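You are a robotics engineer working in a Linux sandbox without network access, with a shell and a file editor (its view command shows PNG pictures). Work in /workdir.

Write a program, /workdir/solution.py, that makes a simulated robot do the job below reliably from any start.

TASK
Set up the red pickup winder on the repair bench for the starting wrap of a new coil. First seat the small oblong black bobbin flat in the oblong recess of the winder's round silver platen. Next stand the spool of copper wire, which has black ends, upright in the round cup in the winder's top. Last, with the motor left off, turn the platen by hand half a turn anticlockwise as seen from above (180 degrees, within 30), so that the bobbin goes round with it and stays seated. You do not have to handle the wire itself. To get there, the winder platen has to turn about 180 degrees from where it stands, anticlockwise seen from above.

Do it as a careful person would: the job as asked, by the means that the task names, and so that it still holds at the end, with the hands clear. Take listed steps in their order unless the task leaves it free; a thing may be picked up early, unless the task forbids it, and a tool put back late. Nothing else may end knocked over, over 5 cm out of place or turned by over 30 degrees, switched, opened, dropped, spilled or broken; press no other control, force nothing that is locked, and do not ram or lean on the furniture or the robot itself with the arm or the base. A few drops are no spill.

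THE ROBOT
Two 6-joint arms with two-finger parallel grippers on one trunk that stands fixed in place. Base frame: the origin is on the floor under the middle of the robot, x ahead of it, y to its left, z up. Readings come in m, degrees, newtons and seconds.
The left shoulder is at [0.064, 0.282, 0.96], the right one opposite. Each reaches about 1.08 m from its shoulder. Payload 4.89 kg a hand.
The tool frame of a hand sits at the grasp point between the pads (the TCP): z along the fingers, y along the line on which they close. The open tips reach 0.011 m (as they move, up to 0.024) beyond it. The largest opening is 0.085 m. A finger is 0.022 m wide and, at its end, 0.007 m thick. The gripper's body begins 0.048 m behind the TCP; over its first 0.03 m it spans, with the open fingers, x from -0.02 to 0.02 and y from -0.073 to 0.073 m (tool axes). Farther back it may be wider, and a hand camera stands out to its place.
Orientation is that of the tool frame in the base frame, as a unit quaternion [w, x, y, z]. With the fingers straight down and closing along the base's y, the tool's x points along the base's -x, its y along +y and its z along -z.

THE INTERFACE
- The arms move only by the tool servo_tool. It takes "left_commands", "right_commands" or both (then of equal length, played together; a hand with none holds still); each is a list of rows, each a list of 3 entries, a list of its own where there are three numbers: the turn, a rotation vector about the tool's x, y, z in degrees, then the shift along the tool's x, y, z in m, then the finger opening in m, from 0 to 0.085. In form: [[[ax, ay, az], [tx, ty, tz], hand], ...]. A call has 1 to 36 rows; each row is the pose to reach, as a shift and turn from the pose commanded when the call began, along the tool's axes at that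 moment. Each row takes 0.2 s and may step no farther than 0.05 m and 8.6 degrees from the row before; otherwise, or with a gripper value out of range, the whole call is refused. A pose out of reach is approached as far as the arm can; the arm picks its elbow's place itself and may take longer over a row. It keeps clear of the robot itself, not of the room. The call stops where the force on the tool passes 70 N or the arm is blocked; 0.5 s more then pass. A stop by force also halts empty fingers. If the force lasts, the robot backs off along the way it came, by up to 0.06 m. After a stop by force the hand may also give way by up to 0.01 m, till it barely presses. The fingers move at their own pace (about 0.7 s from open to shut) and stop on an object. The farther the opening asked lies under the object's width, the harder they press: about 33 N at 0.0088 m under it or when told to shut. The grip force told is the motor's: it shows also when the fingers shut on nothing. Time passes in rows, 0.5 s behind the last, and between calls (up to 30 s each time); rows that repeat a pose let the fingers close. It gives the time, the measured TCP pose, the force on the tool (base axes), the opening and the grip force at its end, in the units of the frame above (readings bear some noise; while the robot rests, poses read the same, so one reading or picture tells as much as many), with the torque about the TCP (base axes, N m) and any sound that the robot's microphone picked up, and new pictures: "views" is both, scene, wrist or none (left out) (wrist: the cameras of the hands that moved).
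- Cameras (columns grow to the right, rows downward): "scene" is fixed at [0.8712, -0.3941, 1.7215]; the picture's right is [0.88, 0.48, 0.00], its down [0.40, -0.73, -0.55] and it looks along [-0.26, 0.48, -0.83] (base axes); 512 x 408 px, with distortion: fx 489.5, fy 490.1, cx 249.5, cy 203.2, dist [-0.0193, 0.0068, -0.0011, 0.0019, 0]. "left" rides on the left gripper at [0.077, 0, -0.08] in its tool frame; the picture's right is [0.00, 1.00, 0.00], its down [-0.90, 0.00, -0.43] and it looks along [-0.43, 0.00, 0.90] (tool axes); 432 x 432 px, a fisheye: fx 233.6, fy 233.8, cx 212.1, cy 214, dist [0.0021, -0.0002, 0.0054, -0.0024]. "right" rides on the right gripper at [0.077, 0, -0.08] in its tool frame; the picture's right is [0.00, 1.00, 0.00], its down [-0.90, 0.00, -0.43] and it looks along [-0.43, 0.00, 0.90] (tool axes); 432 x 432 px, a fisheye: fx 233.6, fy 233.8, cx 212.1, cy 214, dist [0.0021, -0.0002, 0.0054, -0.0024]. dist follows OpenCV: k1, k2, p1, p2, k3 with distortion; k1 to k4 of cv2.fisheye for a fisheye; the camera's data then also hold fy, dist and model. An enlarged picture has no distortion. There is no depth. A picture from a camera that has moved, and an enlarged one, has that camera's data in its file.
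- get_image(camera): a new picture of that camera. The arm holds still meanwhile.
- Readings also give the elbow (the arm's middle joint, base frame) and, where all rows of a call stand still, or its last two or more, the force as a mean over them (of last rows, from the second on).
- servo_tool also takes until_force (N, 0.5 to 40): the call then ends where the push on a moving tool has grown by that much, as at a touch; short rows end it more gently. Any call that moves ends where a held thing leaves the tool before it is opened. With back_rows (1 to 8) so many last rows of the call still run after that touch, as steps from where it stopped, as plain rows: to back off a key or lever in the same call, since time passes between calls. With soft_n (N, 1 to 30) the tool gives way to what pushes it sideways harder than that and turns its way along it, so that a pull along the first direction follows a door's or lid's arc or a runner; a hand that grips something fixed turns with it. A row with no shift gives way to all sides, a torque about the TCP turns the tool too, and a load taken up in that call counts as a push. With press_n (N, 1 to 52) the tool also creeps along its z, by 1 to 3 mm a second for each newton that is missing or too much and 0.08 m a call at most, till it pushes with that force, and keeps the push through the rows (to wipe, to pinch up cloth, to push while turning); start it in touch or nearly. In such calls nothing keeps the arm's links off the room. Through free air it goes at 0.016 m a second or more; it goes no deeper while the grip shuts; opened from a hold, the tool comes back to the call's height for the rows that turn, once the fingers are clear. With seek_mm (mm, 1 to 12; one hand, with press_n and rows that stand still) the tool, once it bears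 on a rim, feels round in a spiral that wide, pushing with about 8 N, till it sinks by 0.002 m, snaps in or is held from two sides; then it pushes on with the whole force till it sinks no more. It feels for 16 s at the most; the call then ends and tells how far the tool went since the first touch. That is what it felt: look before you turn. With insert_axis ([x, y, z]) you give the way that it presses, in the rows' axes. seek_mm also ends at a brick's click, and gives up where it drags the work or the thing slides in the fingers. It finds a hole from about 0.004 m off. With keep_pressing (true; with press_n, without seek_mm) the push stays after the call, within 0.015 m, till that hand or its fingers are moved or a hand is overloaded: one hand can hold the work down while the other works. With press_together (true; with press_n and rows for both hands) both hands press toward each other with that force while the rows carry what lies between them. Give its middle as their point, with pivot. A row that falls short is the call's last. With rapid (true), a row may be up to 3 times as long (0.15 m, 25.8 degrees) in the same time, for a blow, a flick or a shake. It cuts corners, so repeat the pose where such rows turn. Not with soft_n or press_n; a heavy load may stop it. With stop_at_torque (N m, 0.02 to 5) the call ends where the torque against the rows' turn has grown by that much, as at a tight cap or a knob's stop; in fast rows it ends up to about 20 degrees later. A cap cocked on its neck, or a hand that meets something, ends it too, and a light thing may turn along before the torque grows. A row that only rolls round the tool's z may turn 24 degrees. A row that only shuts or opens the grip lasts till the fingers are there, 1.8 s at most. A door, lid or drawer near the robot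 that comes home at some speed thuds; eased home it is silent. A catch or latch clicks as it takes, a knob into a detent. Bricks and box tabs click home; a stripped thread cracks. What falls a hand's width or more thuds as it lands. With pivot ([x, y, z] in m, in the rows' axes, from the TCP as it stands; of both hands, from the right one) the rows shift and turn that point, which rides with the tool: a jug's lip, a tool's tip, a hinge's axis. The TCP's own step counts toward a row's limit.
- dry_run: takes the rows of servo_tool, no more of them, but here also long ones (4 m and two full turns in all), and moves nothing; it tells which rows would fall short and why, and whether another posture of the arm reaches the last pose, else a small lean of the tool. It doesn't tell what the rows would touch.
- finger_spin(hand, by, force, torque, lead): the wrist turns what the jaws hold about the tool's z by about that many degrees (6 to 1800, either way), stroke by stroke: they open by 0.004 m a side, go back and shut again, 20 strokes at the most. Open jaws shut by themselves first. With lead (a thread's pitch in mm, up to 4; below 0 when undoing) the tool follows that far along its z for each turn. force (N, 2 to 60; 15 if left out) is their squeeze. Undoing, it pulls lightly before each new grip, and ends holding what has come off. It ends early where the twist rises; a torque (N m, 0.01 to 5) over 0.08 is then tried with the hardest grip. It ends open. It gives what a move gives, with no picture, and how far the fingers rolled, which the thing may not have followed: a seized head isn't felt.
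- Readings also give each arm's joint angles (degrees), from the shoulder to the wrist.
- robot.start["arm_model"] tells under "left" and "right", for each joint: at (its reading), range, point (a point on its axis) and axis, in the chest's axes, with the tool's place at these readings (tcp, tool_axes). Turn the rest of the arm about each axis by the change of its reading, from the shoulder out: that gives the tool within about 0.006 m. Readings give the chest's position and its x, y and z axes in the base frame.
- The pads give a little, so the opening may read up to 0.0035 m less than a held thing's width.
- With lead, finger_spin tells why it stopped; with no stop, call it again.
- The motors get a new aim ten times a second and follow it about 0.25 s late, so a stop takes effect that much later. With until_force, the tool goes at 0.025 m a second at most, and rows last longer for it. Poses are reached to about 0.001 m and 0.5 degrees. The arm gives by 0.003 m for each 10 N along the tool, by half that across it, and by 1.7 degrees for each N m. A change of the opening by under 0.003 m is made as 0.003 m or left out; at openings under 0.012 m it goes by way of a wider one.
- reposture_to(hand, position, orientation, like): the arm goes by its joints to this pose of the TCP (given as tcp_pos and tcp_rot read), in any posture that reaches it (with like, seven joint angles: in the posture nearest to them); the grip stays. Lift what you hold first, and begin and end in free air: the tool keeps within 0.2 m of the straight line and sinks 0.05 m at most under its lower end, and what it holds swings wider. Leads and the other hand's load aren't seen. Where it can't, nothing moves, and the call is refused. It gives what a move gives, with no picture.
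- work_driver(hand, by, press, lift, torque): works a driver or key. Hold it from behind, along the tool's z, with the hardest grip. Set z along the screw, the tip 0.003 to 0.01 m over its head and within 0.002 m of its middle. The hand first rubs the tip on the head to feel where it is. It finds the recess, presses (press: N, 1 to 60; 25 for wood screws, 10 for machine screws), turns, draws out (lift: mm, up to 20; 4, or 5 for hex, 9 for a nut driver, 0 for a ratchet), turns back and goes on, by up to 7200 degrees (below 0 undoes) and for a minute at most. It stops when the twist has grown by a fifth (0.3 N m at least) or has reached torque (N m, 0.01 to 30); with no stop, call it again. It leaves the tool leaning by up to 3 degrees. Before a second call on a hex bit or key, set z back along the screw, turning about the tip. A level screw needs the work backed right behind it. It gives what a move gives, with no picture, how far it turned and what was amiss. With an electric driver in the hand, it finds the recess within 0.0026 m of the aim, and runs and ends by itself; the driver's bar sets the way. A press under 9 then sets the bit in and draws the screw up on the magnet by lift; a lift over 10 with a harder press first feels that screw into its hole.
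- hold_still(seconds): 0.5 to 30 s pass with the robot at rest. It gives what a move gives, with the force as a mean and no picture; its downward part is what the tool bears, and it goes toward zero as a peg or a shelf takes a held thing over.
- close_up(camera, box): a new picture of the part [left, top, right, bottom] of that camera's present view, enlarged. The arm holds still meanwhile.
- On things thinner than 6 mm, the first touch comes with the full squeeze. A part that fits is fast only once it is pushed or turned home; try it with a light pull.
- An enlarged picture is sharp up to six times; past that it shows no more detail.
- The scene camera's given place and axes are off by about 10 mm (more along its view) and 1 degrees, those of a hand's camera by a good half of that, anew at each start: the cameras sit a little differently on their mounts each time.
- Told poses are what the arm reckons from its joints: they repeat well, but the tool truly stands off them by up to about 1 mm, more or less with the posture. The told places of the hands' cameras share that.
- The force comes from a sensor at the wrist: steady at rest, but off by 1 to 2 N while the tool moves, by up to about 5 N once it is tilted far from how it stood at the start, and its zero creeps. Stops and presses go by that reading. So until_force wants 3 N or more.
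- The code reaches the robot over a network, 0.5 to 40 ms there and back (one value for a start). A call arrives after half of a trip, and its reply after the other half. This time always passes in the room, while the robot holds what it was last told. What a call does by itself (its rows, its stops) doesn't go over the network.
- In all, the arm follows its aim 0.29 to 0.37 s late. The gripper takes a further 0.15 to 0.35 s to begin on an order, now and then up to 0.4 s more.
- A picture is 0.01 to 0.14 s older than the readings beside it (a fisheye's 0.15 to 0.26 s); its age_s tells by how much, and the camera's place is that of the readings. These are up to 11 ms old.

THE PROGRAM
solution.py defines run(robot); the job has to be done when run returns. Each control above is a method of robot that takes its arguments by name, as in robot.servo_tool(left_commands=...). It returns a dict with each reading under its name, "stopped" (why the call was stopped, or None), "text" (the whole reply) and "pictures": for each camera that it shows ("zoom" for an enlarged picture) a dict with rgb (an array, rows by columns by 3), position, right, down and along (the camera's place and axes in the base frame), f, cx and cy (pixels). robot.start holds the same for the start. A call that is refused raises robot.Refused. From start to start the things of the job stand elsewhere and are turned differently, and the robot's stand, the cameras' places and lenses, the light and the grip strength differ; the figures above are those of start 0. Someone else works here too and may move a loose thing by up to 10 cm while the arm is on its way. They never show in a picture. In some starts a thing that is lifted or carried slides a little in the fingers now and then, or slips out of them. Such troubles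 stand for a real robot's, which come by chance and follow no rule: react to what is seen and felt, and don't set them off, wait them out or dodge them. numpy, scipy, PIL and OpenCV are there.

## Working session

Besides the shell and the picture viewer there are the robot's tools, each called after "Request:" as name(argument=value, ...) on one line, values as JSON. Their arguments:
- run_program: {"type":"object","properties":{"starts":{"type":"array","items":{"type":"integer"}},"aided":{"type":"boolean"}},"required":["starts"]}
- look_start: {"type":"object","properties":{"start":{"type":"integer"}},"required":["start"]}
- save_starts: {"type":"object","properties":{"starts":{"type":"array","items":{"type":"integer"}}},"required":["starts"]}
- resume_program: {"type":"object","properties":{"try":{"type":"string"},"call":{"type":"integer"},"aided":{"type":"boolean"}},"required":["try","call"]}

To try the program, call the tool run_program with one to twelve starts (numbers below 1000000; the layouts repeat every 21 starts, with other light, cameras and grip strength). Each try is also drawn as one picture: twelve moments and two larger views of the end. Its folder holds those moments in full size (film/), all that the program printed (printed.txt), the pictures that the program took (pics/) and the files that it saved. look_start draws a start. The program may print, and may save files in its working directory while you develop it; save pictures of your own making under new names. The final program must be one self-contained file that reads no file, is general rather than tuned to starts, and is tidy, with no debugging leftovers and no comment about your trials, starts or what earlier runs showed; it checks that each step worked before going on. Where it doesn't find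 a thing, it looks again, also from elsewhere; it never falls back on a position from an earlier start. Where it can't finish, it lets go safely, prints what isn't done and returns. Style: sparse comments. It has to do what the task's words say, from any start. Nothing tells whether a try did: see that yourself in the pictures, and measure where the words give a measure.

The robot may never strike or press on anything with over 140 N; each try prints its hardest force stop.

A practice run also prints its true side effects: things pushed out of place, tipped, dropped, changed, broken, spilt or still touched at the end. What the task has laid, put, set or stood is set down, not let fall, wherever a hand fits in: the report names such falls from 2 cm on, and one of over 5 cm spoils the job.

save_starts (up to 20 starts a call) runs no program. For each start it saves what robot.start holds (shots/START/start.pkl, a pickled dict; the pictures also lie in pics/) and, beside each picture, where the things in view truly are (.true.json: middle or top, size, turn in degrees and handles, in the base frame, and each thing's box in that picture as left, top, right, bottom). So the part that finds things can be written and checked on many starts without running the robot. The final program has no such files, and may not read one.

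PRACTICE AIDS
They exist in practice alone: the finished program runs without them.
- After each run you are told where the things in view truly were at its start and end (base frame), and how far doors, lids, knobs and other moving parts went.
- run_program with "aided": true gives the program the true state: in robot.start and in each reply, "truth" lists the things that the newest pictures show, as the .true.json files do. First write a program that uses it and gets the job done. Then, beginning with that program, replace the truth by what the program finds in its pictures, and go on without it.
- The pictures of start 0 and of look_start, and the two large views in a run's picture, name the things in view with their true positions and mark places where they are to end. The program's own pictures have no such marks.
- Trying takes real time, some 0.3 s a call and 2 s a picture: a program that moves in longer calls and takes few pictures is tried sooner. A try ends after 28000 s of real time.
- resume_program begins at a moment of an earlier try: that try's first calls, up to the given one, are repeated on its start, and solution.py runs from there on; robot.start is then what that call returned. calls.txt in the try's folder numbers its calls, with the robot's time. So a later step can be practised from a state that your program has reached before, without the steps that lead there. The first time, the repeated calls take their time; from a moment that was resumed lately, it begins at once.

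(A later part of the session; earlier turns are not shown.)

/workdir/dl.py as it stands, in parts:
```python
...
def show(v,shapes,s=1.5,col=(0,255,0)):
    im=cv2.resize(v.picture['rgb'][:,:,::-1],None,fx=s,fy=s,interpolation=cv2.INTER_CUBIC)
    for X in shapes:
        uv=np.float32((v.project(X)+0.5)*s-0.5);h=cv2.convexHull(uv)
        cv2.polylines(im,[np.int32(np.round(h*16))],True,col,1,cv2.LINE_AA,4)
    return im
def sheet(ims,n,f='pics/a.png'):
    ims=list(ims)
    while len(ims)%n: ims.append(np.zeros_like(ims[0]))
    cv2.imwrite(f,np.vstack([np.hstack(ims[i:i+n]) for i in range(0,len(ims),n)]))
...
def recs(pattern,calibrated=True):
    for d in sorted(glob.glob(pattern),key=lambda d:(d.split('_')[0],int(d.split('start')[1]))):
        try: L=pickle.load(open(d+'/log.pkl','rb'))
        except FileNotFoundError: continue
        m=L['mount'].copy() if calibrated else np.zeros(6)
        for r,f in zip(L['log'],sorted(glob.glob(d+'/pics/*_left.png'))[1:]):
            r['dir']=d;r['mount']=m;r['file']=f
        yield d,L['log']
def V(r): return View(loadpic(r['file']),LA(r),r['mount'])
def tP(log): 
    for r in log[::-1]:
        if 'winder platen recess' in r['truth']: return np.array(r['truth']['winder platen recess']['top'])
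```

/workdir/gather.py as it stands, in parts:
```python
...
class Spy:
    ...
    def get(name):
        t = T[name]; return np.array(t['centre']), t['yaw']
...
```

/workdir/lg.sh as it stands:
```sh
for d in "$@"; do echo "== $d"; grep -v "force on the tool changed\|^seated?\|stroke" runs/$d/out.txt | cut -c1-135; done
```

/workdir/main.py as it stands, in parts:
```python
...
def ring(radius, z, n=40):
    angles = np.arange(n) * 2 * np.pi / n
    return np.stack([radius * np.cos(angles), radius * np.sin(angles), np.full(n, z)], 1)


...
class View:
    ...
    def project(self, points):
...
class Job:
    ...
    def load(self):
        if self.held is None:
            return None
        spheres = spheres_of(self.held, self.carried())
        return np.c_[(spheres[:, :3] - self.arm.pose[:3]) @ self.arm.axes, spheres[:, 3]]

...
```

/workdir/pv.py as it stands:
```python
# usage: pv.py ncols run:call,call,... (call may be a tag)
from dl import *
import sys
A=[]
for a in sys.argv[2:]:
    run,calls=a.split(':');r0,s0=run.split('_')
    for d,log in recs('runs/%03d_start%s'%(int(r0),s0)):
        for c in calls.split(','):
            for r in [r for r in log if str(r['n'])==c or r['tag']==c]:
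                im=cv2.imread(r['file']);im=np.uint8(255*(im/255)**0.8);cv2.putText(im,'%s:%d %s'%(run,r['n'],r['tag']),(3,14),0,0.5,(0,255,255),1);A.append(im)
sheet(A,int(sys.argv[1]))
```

Request:
run_program(starts=[21,22,23,24], aided=true)

```text
start 21: the program ran to its end; ended at 428 s after 232 calls; force stops 0; side effects: none; picture: runs/017_start21/film.png
truly, at the start (base frame, m): pickup bobbin middle [0.41, -0.037, 0.829], turned -11.0 degrees; winder platen recess top [0.9, 0.125, 0.893], turned -90.0 degrees; copper wire spool middle [0.587, -0.089, 0.847], turned -65.0 degrees; winder spool cup top [0.925, -0.025, 0.865], turned -90.0 degrees; winder platen middle [0.9, 0.125, 0.89], turned to -0.0 degrees (shut 0.0, open 360.0); yellow patch cable second jack middle [0.54, 0.21, 0.827], turned -1.0 degrees; yellow patch cable first jack middle [0.585, 0.21, 0.827], turned -1.0 degrees; cable tester test button middle [0.658, 0.332, 0.868], slid to -0.0 (shut 0.0, open 0.002); rechargeable aa cell middle [0.671, 0.221, 0.848], turned -90.0 degrees; rechargeable aa cell middle [0.671, 0.257, 0.848], turned -90.0 degrees; alkaline aa cell middle [0.671, 0.185, 0.848], turned -90.0 degrees; green patch cable middle [0.562, 0.339, 0.823]; nine volt battery middle [0.671, 0.149, 0.846], turned -90.0 degrees; yellow patch cable middle [0.562, 0.088, 0.823]; six v six valve middle [0.719, 0.199, 0.865], turned -90.0 degrees; nine volt battery middle [0.671, 0.113, 0.846], turned -90.0 degrees
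truly, at the end (base frame, m): pickup bobbin middle [0.899, 0.124, 0.902], turned 92.0 degrees; winder platen recess top [0.9, 0.125, 0.893], turned -90.0 degrees; copper wire spool middle [0.874, 0.005, 0.907], turned -55.0 degrees; winder spool cup top [0.925, -0.025, 0.865], turned -90.0 degrees; winder platen middle [0.9, 0.125, 0.89], turned to -0.0 degrees (shut 0.0, open 360.0); pickup winder speed knob middle [0.82, 0.025, 0.888], turned to 0.0 degrees (shut 0.0, open 270.0); pickup winder run switch middle [0.815, -0.045, 0.885], turned to -7.0 degrees (shut -7.0, open 7.0); pickup winder reset button middle [0.805, 0.095, 0.883], slid to -0.0 (shut 0.0, open 0.002); pickup winder middle [0.875, 0.065, 0.867], turned -90.0 degrees; pickup winder plug middle [1.088, 0.015, 0.95], turned -90.0 degrees; pickup winder cord middle [1.046, 0.013, 0.852]; wah inductor middle [0.719, 0.112, 0.835], turned -90.0 degrees; two hundred twenty microfarad capacitor middle [0.719, 0.141, 0.837], turned -90.0 degrees; nine volt battery middle [0.671, 0.113, 0.846], turned -90.0 degrees; four hundred seventy microfarad capacitor middle [0.719, 0.17, 0.837], turned -90.0 degrees; six v six valve middle [0.719, 0.199, 0.865], turned -90.0 degrees
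truly, parts that move: winder platen turns from 0 (shut) to 360 (open) degrees: -0 at the start, -0 to -0 on the way, -0 at the end; cable tester test button slides from 0 (shut) to 2 (open) mm: -0 at the start, -0 to -0 on the way, -0 at the end; pickup winder reset button slides from 0 (shut) to 2 (open) mm: -0 at the start, -0 to -0 on the way, -0 at the end; pickup winder speed knob turns from 0 (shut) to 270 (open) degrees: 0 at the start, 0 to 0 on the way, 0 at the end; pickup winder run switch turns from -7 (shut) to 7 (open) degrees: -7 at the start, -7 to -7 on the way, -7 at the end; valve tester test button slides from 0 (shut) to 2 (open) mm: -0 at the start, -0 to -0 on the way, -0 at the end; valve tester needle turns from 0 (shut) to 84 (open) degrees: 0 at the start, 0 to 0 on the way, 0 at the end

start 22: the program ran to its end; ended at 240 s after 108 calls; force stops 0; side effects: none; picture: runs/017_start22/film.png
truly, at the start (base frame, m): pickup bobbin middle [0.495, 0.109, 0.829], turned -105.0 degrees; winder platen recess top [0.95, 0.075, 0.893], turned -90.0 degrees; copper wire spool middle [0.711, -0.103, 0.847], turned -108.0 degrees; winder spool cup top [0.975, -0.075, 0.865], turned -90.0 degrees; winder platen middle [0.95, 0.075, 0.89], turned to -0.0 degrees (shut 0.0, open 360.0); green patch cable middle [0.612, 0.289, 0.823]; yellow patch cable second jack middle [0.59, 0.16, 0.827], turned -1.0 degrees; cable tester test button middle [0.708, 0.282, 0.868], slid to -0.0 (shut 0.0, open 0.002); green patch cable second jack middle [0.59, 0.41, 0.827], turned -179.0 degrees; yellow patch cable first jack middle [0.635, 0.16, 0.827], turned -1.0 degrees; green patch cable first jack middle [0.635, 0.41,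 0.827], turned -1.0 degrees; rechargeable aa cell middle [0.721, 0.207, 0.848], turned -90.0 degrees; rechargeable aa cell middle [0.721, 0.171, 0.848], turned -90.0 degrees; cable tester middle [0.73, 0.32, 0.842], turned -90.0 degrees; alkaline aa cell middle [0.721, 0.135, 0.848], turned -90.0 degrees; component tester test button middle [0.672, 0.46, 0.851], slid to -0.0 (shut 0.0, open 0.002)
truly, at the end (base frame, m): pickup bobbin middle [0.951, 0.075, 0.902], turned 83.0 degrees; winder platen recess top [0.95, 0.075, 0.893], turned 83.0 degrees; copper wire spool middle [0.975, -0.076, 0.892], turned -108.0 degrees; winder spool cup top [0.975, -0.075, 0.865], turned -90.0 degrees; winder platen middle [0.95, 0.075, 0.89], turned to 173.0 degrees (shut 0.0, open 360.0); yellow patch cable second jack middle [0.59, 0.16, 0.827], turned -1.0 degrees; cable tester test button middle [0.708, 0.282, 0.868], slid to -0.0 (shut 0.0, open 0.002); yellow patch cable first jack middle [0.635, 0.16, 0.827], turned -1.0 degrees; green patch cable middle [0.612, 0.289, 0.823]; rechargeable aa cell middle [0.721, 0.207, 0.848], turned -90.0 degrees; rechargeable aa cell middle [0.721, 0.171, 0.848], turned -90.0 degrees; alkaline aa cell middle [0.721, 0.135, 0.848], turned -90.0 degrees; nine volt battery middle [0.721, 0.099, 0.846], turned -90.0 degrees; six v six valve middle [0.769, 0.149, 0.865], turned -90.0 degrees; el eighty-four valve middle [0.769, 0.178, 0.86], turned -90.0 degrees; yellow patch cable middle [0.612, 0.038, 0.823]
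truly, parts that move: winder platen turns from 0 (shut) to 360 (open) degrees: -0 at the start, -0 to 173.5 on the way, 173 at the end; cable tester test button slides from 0 (shut) to 2 (open) mm: -0 at the start, -0 to -0 on the way, -0 at the end; component tester test button slides from 0 (shut) to 2 (open) mm: -0 at the start, -0 to -0 on the way, -0 at the end; pickup winder reset button slides from 0 (shut) to 2 (open) mm: -0 at the start, -0 to -0 on the way, -0 at the end; pickup winder speed knob turns from 0 (shut) to 270 (open) degrees: 0 at the start, 0 to 0 on the way, 0 at the end; valve tester test button slides from 0 (shut) to 2 (open) mm: -0 at the start, -0 to -0 on the way, -0 at the end; pickup winder run switch turns from -7 (shut) to 7 (open) degrees: -7 at the start, -7 to -7 on the way, -7 at the end; valve tester needle turns from 0 (shut) to 84 (open) degrees: 0 at the start, 0 to 0 on the way, 0 at the end

start 23: the program ran to its end; ended at 333 s after 117 calls; force stops 0; side effects: none; picture: runs/017_start23/film.png
truly, at the start (base frame, m): pickup bobbin middle [0.433, 0.155, 0.829], turned -172.0 degrees; winder platen recess top [0.9, 0.025, 0.893], turned -90.0 degrees; copper wire spool middle [0.288, -0.194, 0.847], turned 98.0 degrees; winder spool cup top [0.925, -0.125, 0.865], turned -90.0 degrees; winder platen middle [0.9, 0.025, 0.89], turned to -0.0 degrees (shut 0.0, open 360.0); pickup winder run switch middle [0.815, -0.145, 0.885], turned to -7.0 degrees (shut -7.0, open 7.0); cable tester test button middle [0.658, 0.232, 0.868], slid to -0.0 (shut 0.0, open 0.002); pickup winder speed knob middle [0.82, -0.075, 0.888], turned to 0.0 degrees (shut 0.0, open 270.0); green patch cable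 middle [0.562, 0.239, 0.823]; rechargeable aa cell middle [0.671, 0.157, 0.848], turned -90.0 degrees; yellow patch cable middle [0.562, -0.012, 0.823]; yellow patch cable second jack middle [0.54, 0.11, 0.827], turned -1.0 degrees; rechargeable aa cell middle [0.671, 0.121, 0.848], turned -90.0 degrees; yellow patch cable first jack middle [0.585, 0.11, 0.827], turned -1.0 degrees; nine volt battery middle [0.671, 0.013, 0.846], turned -90.0 degrees; alkaline aa cell middle [0.671, 0.085, 0.848], turned -90.0 degrees
truly, at the end (base frame, m): pickup bobbin middle [0.853, -0.034, 0.889], turned -70.0 degrees; winder platen recess top [0.9, 0.025, 0.893], turned -90.0 degrees; copper wire spool middle [0.288, -0.194, 0.847], turned 98.0 degrees; winder spool cup top [0.925, -0.125, 0.865], turned -90.0 degrees; winder platen middle [0.9, 0.025, 0.89], turned to -0.0 degrees (shut 0.0, open 360.0); pickup winder reset button middle [0.805, -0.005, 0.883], slid to -0.0 (shut 0.0, open 0.002); pickup winder speed knob middle [0.82, -0.075, 0.888], turned to 0.5 degrees (shut 0.0, open 270.0); pickup winder middle [0.875, -0.035, 0.867], turned -90.0 degrees; six v six valve middle [0.719, 0.099, 0.865], turned -90.0 degrees; two hundred twenty microfarad capacitor middle [0.719, 0.041, 0.837], turned -90.0 degrees; pickup winder run switch middle [0.815, -0.145, 0.885], turned to -7.0 degrees (shut -7.0, open 7.0); wah inductor middle [0.719, 0.012, 0.835], turned -90.0 degrees; four hundred seventy microfarad capacitor middle [0.719, 0.07, 0.837], turned -90.0 degrees; valve tester test button middle [0.845, 0.22, 0.893], slid to -0.0 (shut 0.0, open 0.002); el eighty-four valve middle [0.719, 0.128, 0.86], turned -90.0 degrees; nine volt battery middle [0.671, 0.013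, 0.846], turned -90.0 degrees
truly, parts that move: winder platen turns from 0 (shut) to 360 (open) degrees: -0 at the start, -0 to -0 on the way, -0 at the end; pickup winder run switch turns from -7 (shut) to 7 (open) degrees: -7 at the start, -7 to -7 on the way, -7 at the end; cable tester test button slides from 0 (shut) to 2 (open) mm: -0 at the start, -0 to -0 on the way, -0 at the end; pickup winder speed knob turns from 0 (shut) to 270 (open) degrees: 0 at the start, 0 to 0.5 on the way, 0.5 at the end; pickup winder reset button slides from 0 (shut) to 2 (open) mm: -0 at the start, -0 to -0 on the way, -0 at the end; valve tester test button slides from 0 (shut) to 2 (open) mm: -0 at the start, -0 to -0 on the way, -0 at the end; valve tester needle turns from 0 (shut) to 84 (open) degrees: 0 at the start, 0 to 0 on the way, 0 at the end; component tester test button slides from 0 (shut) to 2 (open) mm: -0 at the start, -0 to -0 on the way, -0 at the end

start 24: the program ran to its end; ended at 1807 s after 387 calls; force stops 0; side effects: none; picture: runs/017_start24/film.png
truly, at the start (base frame, m): pickup bobbin middle [0.328, -0.094, 0.829], turned 45.0 degrees; winder platen recess top [0.85, 0.075, 0.893], turned -90.0 degrees; copper wire spool middle [0.617, -0.073, 0.847], turned -59.0 degrees; winder spool cup top [0.875, -0.075, 0.865], turned -90.0 degrees; winder platen middle [0.85, 0.075, 0.89], turned to -0.0 degrees (shut 0.0, open 360.0); rechargeable aa cell middle [0.621, 0.171, 0.848], turned -90.0 degrees; cable tester test button middle [0.608, 0.282, 0.868], slid to -0.0 (shut 0.0, open 0.002); alkaline aa cell middle [0.621, 0.135, 0.848], turned -90.0 degrees; rechargeable aa cell middle [0.621, 0.207, 0.848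], turned -90.0 degrees; six v six valve middle [0.669, 0.149, 0.865], turned -90.0 degrees; nine volt battery middle [0.621, 0.099, 0.846], turned -90.0 degrees; yellow patch cable first jack middle [0.535, 0.16, 0.827], turned -1.0 degrees; el eighty-four valve middle [0.669, 0.178, 0.86], turned -90.0 degrees; yellow patch cable second jack middle [0.49, 0.16, 0.827], turned -1.0 degrees; nine volt battery middle [0.621, 0.063, 0.846], turned -90.0 degrees; twelve ax seven valve middle [0.669, 0.207, 0.85], turned -90.0 degrees
truly, at the end (base frame, m): pickup bobbin middle [0.616, -0.085, 0.883], turned 72.0 degrees; winder platen recess top [0.85, 0.075, 0.893], turned -90.0 degrees; copper wire spool middle [0.617, -0.073, 0.847], turned -59.0 degrees; winder spool cup top [0.875, -0.075, 0.865], turned -90.0 degrees; winder platen middle [0.85, 0.075, 0.89], turned to -0.0 degrees (shut 0.0, open 360.0); green patch cable middle [0.512, 0.289, 0.823]; cable tester test button middle [0.608, 0.282, 0.868], slid to -0.0 (shut 0.0, open 0.002); green patch cable second jack middle [0.49, 0.41, 0.827], turned -179.0 degrees; green patch cable first jack middle [0.535, 0.41, 0.827], turned -1.0 degrees; cable tester middle [0.63, 0.32, 0.842], turned -90.0 degrees; component tester test button middle [0.572, 0.46, 0.851], slid to -0.0 (shut 0.0, open 0.002); rechargeable aa cell middle [0.621, 0.207, 0.848], turned -90.0 degrees; yellow patch cable second jack middle [0.49, 0.16, 0.827], turned -1.0 degrees; component tester clamp lever middle [0.655, 0.435, 0.88], turned to 0.0 degrees (shut 0.0, open 70.0); yellow patch cable first jack middle [0.535, 0.16, 0.827], turned -1.0 degrees; rechargeable aa cell middle [0.621, 0.171, 0.848], turned -90.0 degrees
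truly, parts that move: winder platen turns from 0 (shut) to 360 (open) degrees: -0 at the start, -0 to -0 on the way, -0 at the end; cable tester test button slides from 0 (shut) to 2 (open) mm: -0 at the start, -0 to -0 on the way, -0 at the end; pickup winder reset button slides from 0 (shut) to 2 (open) mm: -0 at the start, -0 to -0 on the way, -0 at the end; pickup winder speed knob turns from 0 (shut) to 270 (open) degrees: 0 at the start, 0 to 0 on the way, 0 at the end; pickup winder run switch turns from -7 (shut) to 7 (open) degrees: -7 at the start, -7 to -7 on the way, -7 at the end; valve tester test button slides from 0 (shut) to 2 (open) mm: -0 at the start, -0 to -0 on the way, -0 at the end; valve tester needle turns from 0 (shut) to 84 (open) degrees: 0 at the start, 0 to 0 on the way, 0 at the end; component tester test button slides from 0 (shut) to 2 (open) mm: -0 at the start, -0 to -0 on the way, -0 at the end
```

```bash
cd /workdir; sh lg.sh 017_start21 017_start22 017_start23; sh lg.sh 017_start24 | head -50
```

```text
== 017_start21
[23] found spool roll 0 err [-0.8  0.4  0. ] dyaw 0.0 tilt 0 at [ 0.587 -0.089  0.847]
mount [ 3.5 -2.9 -5.  -0.2 -0.  -0.1] yaw 0.4 recess 270.8 [-0.9  0.7] [-0.3 -0.4] [-2.3  0.8]
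[27] found bobbin roll -0 err [-0.6  0.  -0. ] dyaw -0.0 tilt 0 at [ 0.41  -0.037  0.829]
[35] picked bobbin (0, 55, 0.052) 169.0 0.0158
[36] hold 0.7 pitch 0.0 [ 13.8   0.3 -19.1] 0.0158 err [-0.   0.4 -1.2] dyaw 0.5 tilt 0 at [ 0.41  -0.037  0.851]
  [37] stop: stopped in row 4 (left hand): the held thing left the tool; the commanded pose is now the 
DROP bobbin [-0.072 -0.034  0.057]
With the bobbin: the bobbin is not in the fingers.
[41] found bobbin roll 0 err [ 0.3 -0.1 -0. ] dyaw 0.4 tilt 0 at [ 0.411 -0.041  0.829]
[49] picked bobbin (0, 55, 0.052) 173.0 0.0158
[50] hold 0.9 pitch 0.0 [ 12.8   0.  -18.7] 0.0158 err [ 0.2 -0.1 -1.3] dyaw 0.2 tilt 0 at [ 0.411 -0.041  0.851]
[52] hold -0.4 pitch 0.1 [ 12.2  -1.1 -18.3] 0.0158 err [-0.8  1.1 -0.5] dyaw 0.7 tilt 0 at [0.863 0.124 0.932]
[55] touch: corner 902.7 bottom 898.2
[62] seated bobbin True err [0.1 1.7 0. ] dyaw -1.2 tilt 0 at [0.899 0.124 0.902]
[64] found spool roll -0 err [ 0.1 -0.2  0. ] dyaw 0.0 tilt 0 at [ 0.587 -0.089  0.847]
[72] picked spool (300, 50, 0.085) -60.0 0.0533
[73] hold 0.4 pitch -0.0 [ -0.2  -1.5 -20.1] 0.0533 err [-0.8 -0.1 -0.2] dyaw 0.0 tilt 0 at [ 0.586 -0.09   0.869]
  [74] stop: stopped in row 21 (left hand): the held thing left the tool; the commanded pose is now the
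With the spool: the spool is not in the fingers.
[78] seated spool False err [ 50.7 -30.4 -15. ] dyaw 0.0 tilt 0 at [0.874 0.005 0.907]
[82] found spool roll 0 err [-1.   1.2  1.7] dyaw 0.0 tilt 0 at [0.874 0.005 0.907]
[92] found spool roll 0 err [-1.1  1.1  1.7] dyaw 0.0 tilt 0 at [0.874 0.005 0.907]
[102] found spool roll 0 err [-1.2  1.3  1.7] dyaw 0.0 tilt 0 at [0.874 0.005 0.907]
[112] found spool roll 0 err [-0.7  1.   1.7] dyaw 0.0 tilt 0 at [0.874 0.005 0.907]
[122] found spool roll 0 err [-1.2  1.2  1.7] dyaw 0.0 tilt 0 at [0.874 0.005 0.907]
[132] found spool roll 0 err [-1.3  1.   1.7] dyaw 0.0 tilt 0 at [0.874 0.005 0.907]
[142] found spool roll 0 err [-1.2  1.1  1.8] dyaw 0.0 tilt 0 at [0.874 0.005 0.907]
[152] found spool roll 0 err [-1.   1.   1.5] dyaw 0.0 tilt 0 at [0.874 0.005 0.907]
[162] found spool roll 0 err [-0.8  0.9  1.7] dyaw 0.0 tilt 0 at [0.874 0.005 0.907]
[172] found spool roll 0 err [-0.9  1.1  1.7] dyaw 0.0 tilt 0 at [0.874 0.005 0.907]
[182] found spool roll 0 err [-1.   1.   1.4] dyaw 0.0 tilt 0 at [0.874 0.005 0.907]
[192] found spool roll 0 err [-1.   1.2  1.4] dyaw 0.0 tilt 0 at [0.874 0.005 0.907]
[202] found spool roll 0 err [-0.8  1.   1.5] dyaw 0.0 tilt 0 at [0.874 0.005 0.907]
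[212] found spool roll 0 err [-0.9  1.3  1.5] dyaw 0.0 tilt 0 at [0.874 0.005 0.907]
[222] found spool roll 0 err [-0.9  1.1  1.6] dyaw 0.0 tilt 0 at [0.874 0.005 0.907]
Stopped: the spool could not be seated.
Not done: standing the spool in its cup, turning the platen.
platen -0.0 calls 232
== 017_start22
[23] found spool roll 0 err [-1.5  0.1  0. ] dyaw 0.0 tilt 0 at [ 0.711 -0.103  0.847]
mount [ 6.1 -2.6  0.4  0.2  0.1  0. ] yaw 0.0 recess 270.4 [-1.4  0.3] [-1.1 -0.6] [-4.5  0.1]
[27] found bobbin roll -0 err [-1.   0.1 -0. ] dyaw 0.5 tilt 0 at [0.495 0.109 0.829]
[35] picked bobbin (180, 55, 0.052) -105.0 0.016
[36] hold 0.5 pitch 0.0 [ 13.   -1.2 -18.9] 0.016 err [-1.3  0.6 -0.2] dyaw 0.7 tilt 0 at [0.494 0.109 0.85 ]
  [37] stop: stopped in row 7 (left hand): the held thing left the tool; the commanded pose is now the 
DROP bobbin [-0.052 -0.027  0.057]
With the bobbin: the bobbin is not in the fingers.
[41] found bobbin roll -0 err [-1.5 -0.2 -0. ] dyaw 0.0 tilt 0 at [0.484 0.014 0.829]
[49] picked bobbin (180, 55, 0.052) -102.0 0.016
[50] hold 0.6 pitch 0.0 [ 13.6  -1.  -18.6] 0.016 err [-1.7  0.6 -1.1] dyaw 0.0 tilt 0 at [0.483 0.014 0.851]
[52] hold 1.3 pitch 0.0 [ 13.4  -0.7 -19.9] 0.016 err [-1.6  0.8 -0.8] dyaw 0.6 tilt 1 at [0.914 0.077 0.933]
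[55] touch: corner 900.4 bottom 894.2
[62] seated bobbin True err [-0.4  0.3  0. ] dyaw 0.4 tilt 0 at [0.949 0.075 0.902]
[64] found spool roll -0 err [-1.4 -0.   0. ] dyaw 0.0 tilt 0 at [ 0.711 -0.103  0.847]
[72] picked spool (315, 50, 0.085) -45.0 0.0526
[73] hold 0.1 pitch 0.0 [ -0.   -0.  -19.7] 0.0526 err [-2.2  0.5 -0.5] dyaw 0.0 tilt 0 at [ 0.712 -0.103  0.869]
[75] hold 0.1 pitch 0.0 [ -0.1  -0.3 -19.8] 0.0526 err [-2.   0.1 -0.1] dyaw 0.0 tilt 0 at [ 0.976 -0.076  0.931]
[78] touch: corner 887.9 bottom 865.0
[83] seated spool True err [-1.1  0.4  0. ] dyaw 0.0 tilt 0 at [ 0.975 -0.076  0.892]
The platen has turned by 173 degrees.
[105] seated bobbin True err [-2.4  0.3  0. ] dyaw 0.2 tilt 0 at [0.951 0.075 0.902]
[107] seated spool True err [-1.1  0.4  0. ] dyaw 0.0 tilt 0 at [ 0.975 -0.076  0.892]
Done.
platen 173.0 calls 108
== 017_start23
[23] found spool roll -0 err [-0.9  1.1 -0. ] dyaw 0.0 tilt 0 at [ 0.288 -0.194  0.847]
mount [-1.   6.7 -5.   0.2 -0.5  0.4] yaw -0.2 recess 270.1 [-0.6  1.5] [-0.2 -0. ] [-2.6  0.6]
[27] found bobbin roll 0 err [-0.7  1.1 -0. ] dyaw -0.3 tilt 0 at [0.433 0.155 0.829]
[35] picked bobbin (180, 50, 0.052) -172.0 0.016
[36] hold 1.0 pitch 0.0 [ 11.4  -1.6 -20.2] 0.016 err [-0.9  1.2 -1.3] dyaw 0.2 tilt 0 at [0.433 0.156 0.852]
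DROP bobbin [-0.032  0.013  0.059]
With the bobbin: the bobbin is not in the fingers.
[41] seated bobbin False err [67.4 55.5  5. ] dyaw -3.9 tilt 14 at [ 0.832 -0.029  0.897]
[45] found bobbin roll 0 err [-1.1 -1.6 -1.9] dyaw -0.1 tilt 14 at [ 0.832 -0.029  0.897]
  [53] stop: stopped in row 1 (left hand): the held thing left the tool; the commanded pose is now the 
With the bobbin: the fingers have not closed on it.
[61] found bobbin roll 0 err [-0.3  0.5 -0. ] dyaw -0.1 tilt 0 at [ 0.853 -0.034  0.889]
With the bobbin: the hand has no room at the bobbin.
[65] found bobbin roll 0 err [-0.5  0.7 -0. ] dyaw -0.1 tilt 0 at [ 0.853 -0.034  0.889]
With the bobbin: the hand has no room at the bobbin.
[69] found bobbin roll 0 err [-0.2  0.7 -0. ] dyaw -0.0 tilt 0 at [ 0.853 -0.034  0.889]
With the bobbin: the hand has no room at the bobbin.
[73] found bobbin roll 0 err [-0.5  0.7 -0. ] dyaw -0.0 tilt 0 at [ 0.853 -0.034  0.889]
With the bobbin: the hand has no room at the bobbin.
[77] found bobbin roll 0 err [-0.5  0.7 -0. ] dyaw -0.1 tilt 0 at [ 0.853 -0.034  0.889]
With the bobbin: the hand has no room at the bobbin.
[81] found bobbin roll -0 err [-0.4  0.8 -0. ] dyaw -0.0 tilt 0 at [ 0.853 -0.034  0.889]
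With the bobbin: the hand has no room at the bobbin.
[85] found bobbin roll -0 err [-0.3  0.6 -0. ] dyaw -0.1 tilt 0 at [ 0.853 -0.034  0.889]
With the bobbin: the hand has no room at the bobbin.
[89] found bobbin roll -0 err [-0.5  0.7 -0. ] dyaw -0.1 tilt 0 at [ 0.853 -0.034  0.889]
With the bobbin: the hand has no room at the bobbin.
[93] found bobbin roll 0 err [-0.4  0.8 -0. ] dyaw -0.1 tilt 0 at [ 0.853 -0.034  0.889]
With the bobbin: the hand has no room at the bobbin.
[97] found bobbin roll 0 err [-0.2  0.8 -0. ] dyaw -0.1 tilt 0 at [ 0.853 -0.034  0.889]
With the bobbin: the hand has no room at the bobbin.
[101] found bobbin roll 0 err [-0.5  0.9 -0. ] dyaw -0.1 tilt 0 at [ 0.853 -0.034  0.889]
With the bobbin: the hand has no room at the bobbin.
[105] found bobbin roll 0 err [-0.5  0.6 -0. ] dyaw -0.0 tilt 0 at [ 0.853 -0.034  0.889]
With the bobbin: the hand has no room at the bobbin.
[109] found bobbin roll 0 err [-0.4  0.6 -0. ] dyaw -0.1 tilt 0 at [ 0.853 -0.034  0.889]
With the bobbin: the hand has no room at the bobbin.
[113] found bobbin roll 0 err [-0.8  0.6 -0. ] dyaw -0.0 tilt 0 at [ 0.853 -0.034  0.889]
With the bobbin: the hand has no room at the bobbin.
Stopped: the bobbin could not be seated.
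Not done: seating the bobbin, standing the spool in its cup, turning the platen.
platen -0.0 calls 117
== 017_start24
[23] found spool roll 0 err [-1.2  0.6  0.8] dyaw 0.0 tilt 0 at [ 0.617 -0.073  0.847]
mount [-2.1 -2.3 -5.1 -0.2 -0.3 -0.2] yaw 0.1 recess 270.1 [-0.4  0.8] [-1.1 -0.3] [-2.2  0.1]
[27] found bobbin roll 0 err [-0.7  0.7 -0. ] dyaw 0.5 tilt 0 at [ 0.328 -0.094  0.829]
[35] picked bobbin (180, 55, 0.052) -134.0 0.0161
[36] hold 0.9 pitch 0.0 [ 13.2  -0.5 -19.4] 0.0161 err [-0.1  0.9 -1.3] dyaw 0.4 tilt 0 at [ 0.328 -0.094  0.851]
DROP bobbin [-0.177 -0.115  0.049]
With the bobbin: the bobbin is not in the fingers.
[41] spot bobbin 0.24
[43] spot bobbin 0.34
[45] spot bobbin 0.34
[47] spot bobbin 0.35
[50] spot bobbin 0.44
[52] spot bobbin 0.34
[54] spot bobbin 0.29
[56] spot bobbin 0.20
[58] spot bobbin 0.22
With the bobbin: the bobbin is not in sight.
[62] spot bobbin 0.20
[64] spot bobbin 0.39
[66] spot bobbin 0.35
[68] spot bobbin 0.35
[71] spot bobbin 0.46
[73] spot bobbin 0.36
[75] spot bobbin 0.31
[77] spot bobbin 0.33
[79] spot bobbin 0.23
[81] spot bobbin 0.37
[83] spot bobbin 0.28
[83] found bobbin roll -0 err [-84.8 442.3 -54. ] dyaw 17.5 tilt 0 at [ 0.616 -0.085  0.883]
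With the bobbin: the hand has no room at the bobbin.
[87] spot bobbin 0.36
[89] spot bobbin 0.32
[91] spot bobbin 0.40
[93] spot bobbin 0.28
[95] spot bobbin 0.38
[97] spot bobbin 0.48
[99] spot bobbin 0.34
[101] spot bobbin 0.28
[103] spot bobbin 0.20
[105] spot bobbin 0.34
[107] spot bobbin 0.24
[107] found bobbin roll -100 err [-79.7 486.3 -54. ] dyaw 19.7 tilt 0 at [ 0.616 -0.085  0.883]
With the bobbin: the hand has no room at the bobbin.
[111] spot bobbin 0.41
[113] spot bobbin 0.33
[115] spot bobbin 0.33
[117] spot bobbin 0.34
[120] spot bobbin 0.45
[122] spot bobbin 0.34
```

```bash
cd /workdir; sed -n 14,30p runs/017_start21/out.txt | cut -c1-250; sed -n 74,95p runs/017_start21/calls.txt | cut -c1-260; python pv.py 3 17_21:78,82,85,87
```

```text
[55] touch: corner 902.7 bottom 898.2
[62] seated bobbin True err [0.1 1.7 0. ] dyaw -1.2 tilt 0 at [0.899 0.124 0.902]
[64] found spool roll -0 err [ 0.1 -0.2  0. ] dyaw 0.0 tilt 0 at [ 0.587 -0.089  0.847]
[72] picked spool (300, 50, 0.085) -60.0 0.0533
[73] hold 0.4 pitch -0.0 [ -0.2  -1.5 -20.1] 0.0533 err [-0.8 -0.1 -0.2] dyaw 0.0 tilt 0 at [ 0.586 -0.09   0.869]
  [74] stop: stopped in row 21 (left hand): the held thing left the tool; the commanded pose is now the
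With the spool: the spool is not in the fingers.
[78] seated spool False err [ 50.7 -30.4 -15. ] dyaw 0.0 tilt 0 at [0.874 0.005 0.907]
[82] found spool roll 0 err [-1.   1.2  1.7] dyaw 0.0 tilt 0 at [0.874 0.005 0.907]
  [88] stop: stopped in row 10 (left hand): the force on the tool changed by as much as was asked; the 
With the spool: stopped in row 10 (left hand): the force on the tool changed by as much as was asked; the commanded pose now lies on the row's line, as far along as the tool got.
[92] found spool roll 0 err [-1.1  1.1  1.7] dyaw 0.0 tilt 0 at [0.874 0.005 0.907]
  [98] stop: stopped in row 10 (left hand): the force on the tool changed by as much as was asked; the 
With the spool: stopped in row 10 (left hand): the force on the tool changed by as much as was asked; the commanded pose now lies on the row's line, as far along as the tool got.
[102] found spool roll 0 err [-1.2  1.3  1.7] dyaw 0.0 tilt 0 at [0.874 0.005 0.907]
  [108] stop: stopped in row 10 (left hand): the force on the tool changed by as much as was asked; the 
With the spool: stopped in row 10 (left hand): the force on the tool changed by as much as was asked; the commanded pose now lies on the row's line, as far along as the tool got.
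74 166.9 s servo_tool
75 168.7 s servo_tool
76 170.3 s servo_tool
77 172.1 s servo_tool
78 172.2 s get_image
79 175.8 s servo_tool
80 175.8 s get_image
81 178.4 s servo_tool
82 178.5 s get_image
83 180.4 s servo_tool
84 183.3 s servo_tool
85 183.3 s get_image
86 186.5 s servo_tool
87 186.6 s get_image
88 189.2 s servo_tool
89 191.4 s servo_tool
90 192.3 s servo_tool
91 195.2 s servo_tool
92 195.2 s get_image
93 197.2 s servo_tool
94 200.1 s servo_tool
95 200.1 s get_image
```

View /workdir/pics/a.png

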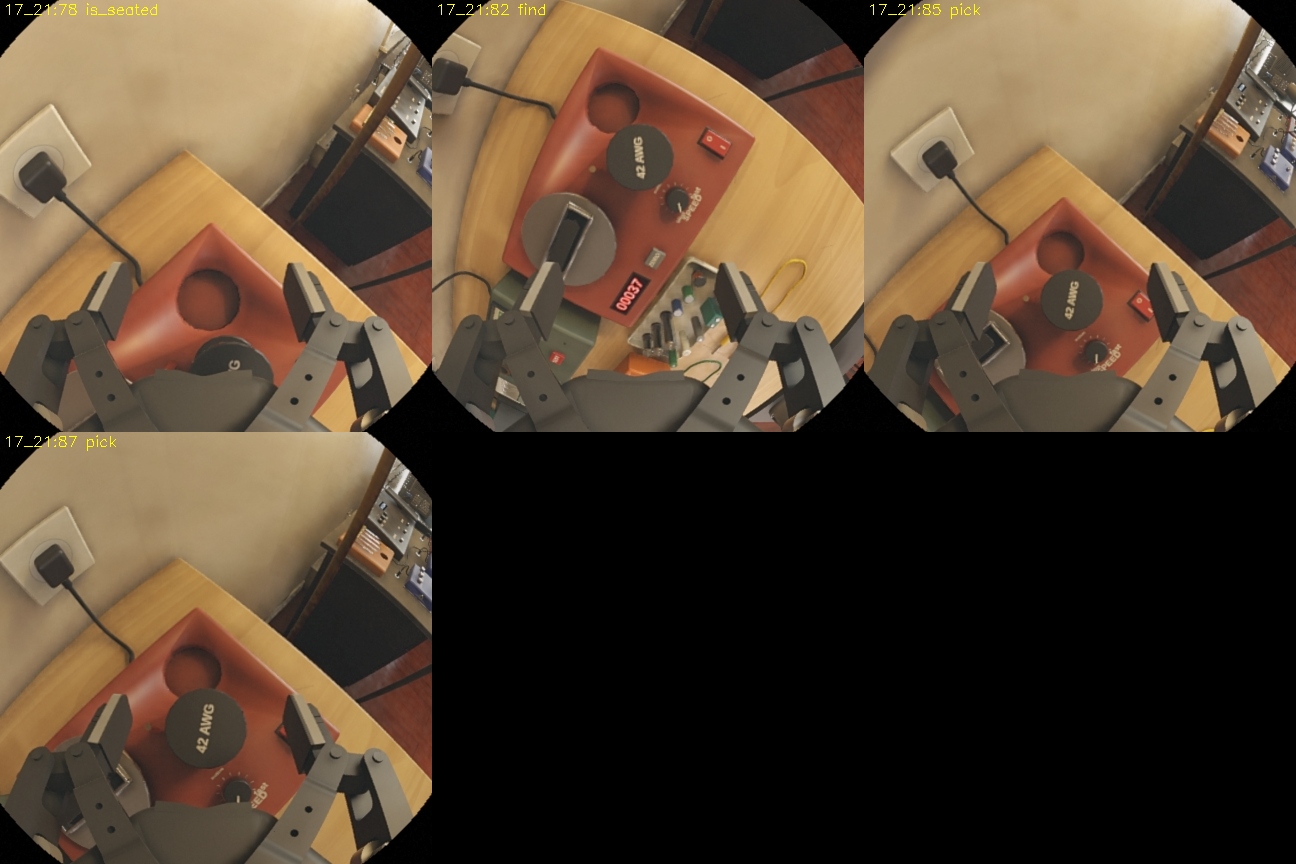

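```bash
cd /workdir; python - <<'E'
import json,glob,numpy as np
seen={}
for s in range(40):
    T=[]
    for f in glob.glob(f'shots/{s}/pics/*.true.json'):
        d=json.load(open(f)); T+= d if isinstance(d,list) else d.get('things',[])
    P=[t for t in T if t['name']=='winder platen recess']
    if not P: continue
    P=np.array(P[0]['top'])*[1,1,0]
    for t in T:
        if t['name'] not in seen and 'centre' in t:
            seen[t['name']]=(np.round(np.array(t['centre'])-P,3),t.get('size'),t.get('yaw'))
for k,v in sorted(seen.items(),key=lambda kv:kv[1][0][1]):
    if v[0][1]<0.4: print(k,*v)
E
python pv.py 3 17_23:41,45,48,50,61 17_24:41
```

```text
copper wire spool [-0.313 -0.214  0.847] [0.054, 0.054, 0.054] -65.0
pickup winder run switch [-0.085 -0.17   0.885] None None
pickup bobbin [-0.49  -0.162  0.829] [0.08, 0.022, 0.018] -11.0
pickup winder speed knob [-0.08  -0.1    0.888] None None
yellow patch cable [-0.338 -0.037  0.823] None None
pickup winder reset button [-0.095 -0.03   0.883] None None
wah inductor [-0.181 -0.013  0.835] [0.018, 0.018, 0.022] -90.0
winder platen [0.   0.   0.89] None None
two hundred twenty microfarad capacitor [-0.181  0.016  0.837] [0.016, 0.016, 0.027] -90.0
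nine volt battery [-0.229  0.024  0.846] [0.026, 0.017, 0.045] -90.0
alkaline aa cell [-0.229  0.06   0.848] [0.014, 0.014, 0.049] -90.0
six v six valve [-0.181  0.074  0.865] [0.021, 0.021, 0.082] -90.0
yellow patch cable first jack [-0.315  0.085  0.827] [0.014, 0.014, 0.07] -1.0
yellow patch cable second jack [-0.36   0.085  0.827] [0.014, 0.014, 0.07] -1.0
el eighty-four valve [-0.181  0.103  0.86 ] [0.021, 0.021, 0.072] -90.0
rechargeable aa cell [-0.229  0.132  0.848] [0.014, 0.014, 0.049] -90.0
twelve ax seven valve [-0.181  0.132  0.85 ] [0.021, 0.021, 0.052] -90.0
valve tester test button [-0.055  0.195  0.893] None None
cable tester test button [-0.242  0.207  0.868] None None
green patch cable [-0.338  0.214  0.823] None None
cable tester [-0.22   0.245  0.842] [0.12, 0.09, 0.045] -90.0
valve tester type knob [-0.055  0.285  0.898] None None
green patch cable second jack [-0.36   0.335  0.827] [0.014, 0.014, 0.07] -179.0
green patch cable first jack [-0.315  0.335  0.827] [0.014, 0.014, 0.07] -1.0
valve tester power switch [-0.055  0.355  0.895] None None
component tester clamp lever [-0.195  0.36   0.88 ] None None
component tester test button [-0.278  0.385  0.851] None None
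component tester [-0.24   0.385  0.834] [0.1, 0.11, 0.028] -90.0
```

View /workdir/pics/a.png

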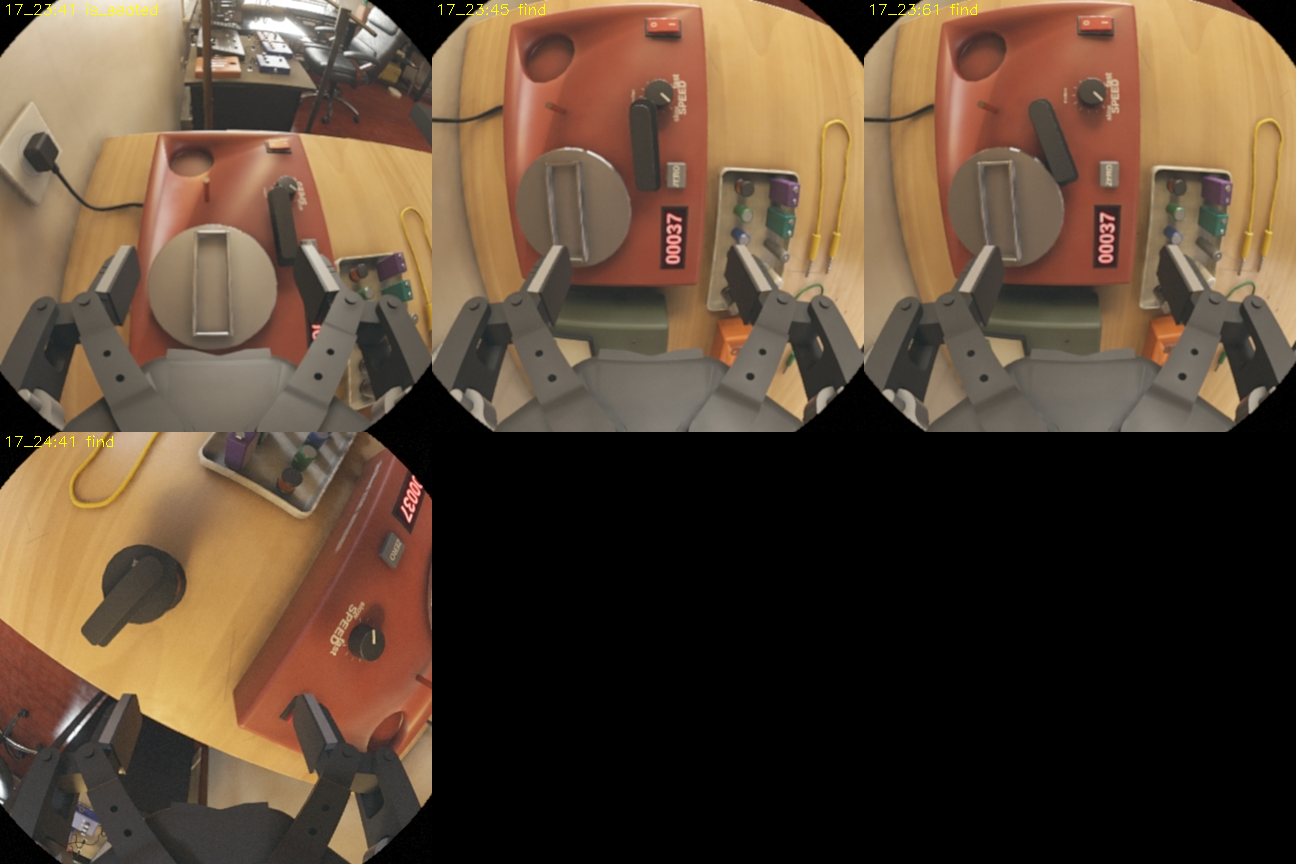

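```bash
cd /workdir; for d in runs/00[89]_* runs/01[0-46]_*; do n=$(grep -c "left the tool\|not in the fingers" $d/out.txt 2>/dev/null); [ "$n" != "0" ] && echo "$d: $(grep -h "left the tool" $d/out.txt | grep stop: | sed 's/stop: stopped in//; s/(left hand).*//' | tr '\n' ' ')"; done; ls runs | wc -l
cat > t16.py <<'E'
from dl import *
for d,log in recs('runs/017_start23'):
    P=tP(log)*[1,1,0]
    ims=[]
    for r in log:
        if r['n'] in (41,45) or r['tag']=='measure_seat':
            v=V(r)
            sh=[ring(0.003,0.912)+P+[0.005,-0.09,0],ring(0.003,0.88)+P+[0.005,-0.09,0],ring(0.011,0.896)+P+[-0.08,-0.1,0],np.array([[x,y,0.886] for x in(-0.103,-0.087) for y in (-0.04,-0.02)])+P]
            im=show(v,sh,3);c=np.int32(v.project(P+[-0.04,-0.07,0.89])*3);c=np.clip(c,300,432*3-300)
            ims.append(im[c[1]-300:c[1]+300,c[0]-300:c[0]+300])
    sheet(ims,2)
E
python t16.py
```

```text
runs/008_start0: 
runs/009_start1: 
runs/009_start2: 
runs/010_start1: 
runs/010_start2: 
runs/011_start14:   [58]  row 14  
runs/011_start4:   [58]  row 8  
runs/012_start6: 
runs/013_start14:   [34]  row 22    [48]  row 6    [180]  row 6  
runs/013_start7:   [34]  row 14    [50]  row 6  
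runs/014_start14:   [34]  row 22    [90]  row 4    [122]  row 13  
runs/014_start19:   [34]  row 11  
runs/014_start20:   [32]  row 6  
53grep: runs/008_start0/out.txt: No such file or directory
grep: runs/009_start1/out.txt: No such file or directory
grep: runs/009_start2/out.txt: No such file or directory
grep: runs/010_start1/out.txt: No such file or directory
grep: runs/010_start2/out.txt: No such file or directory
```

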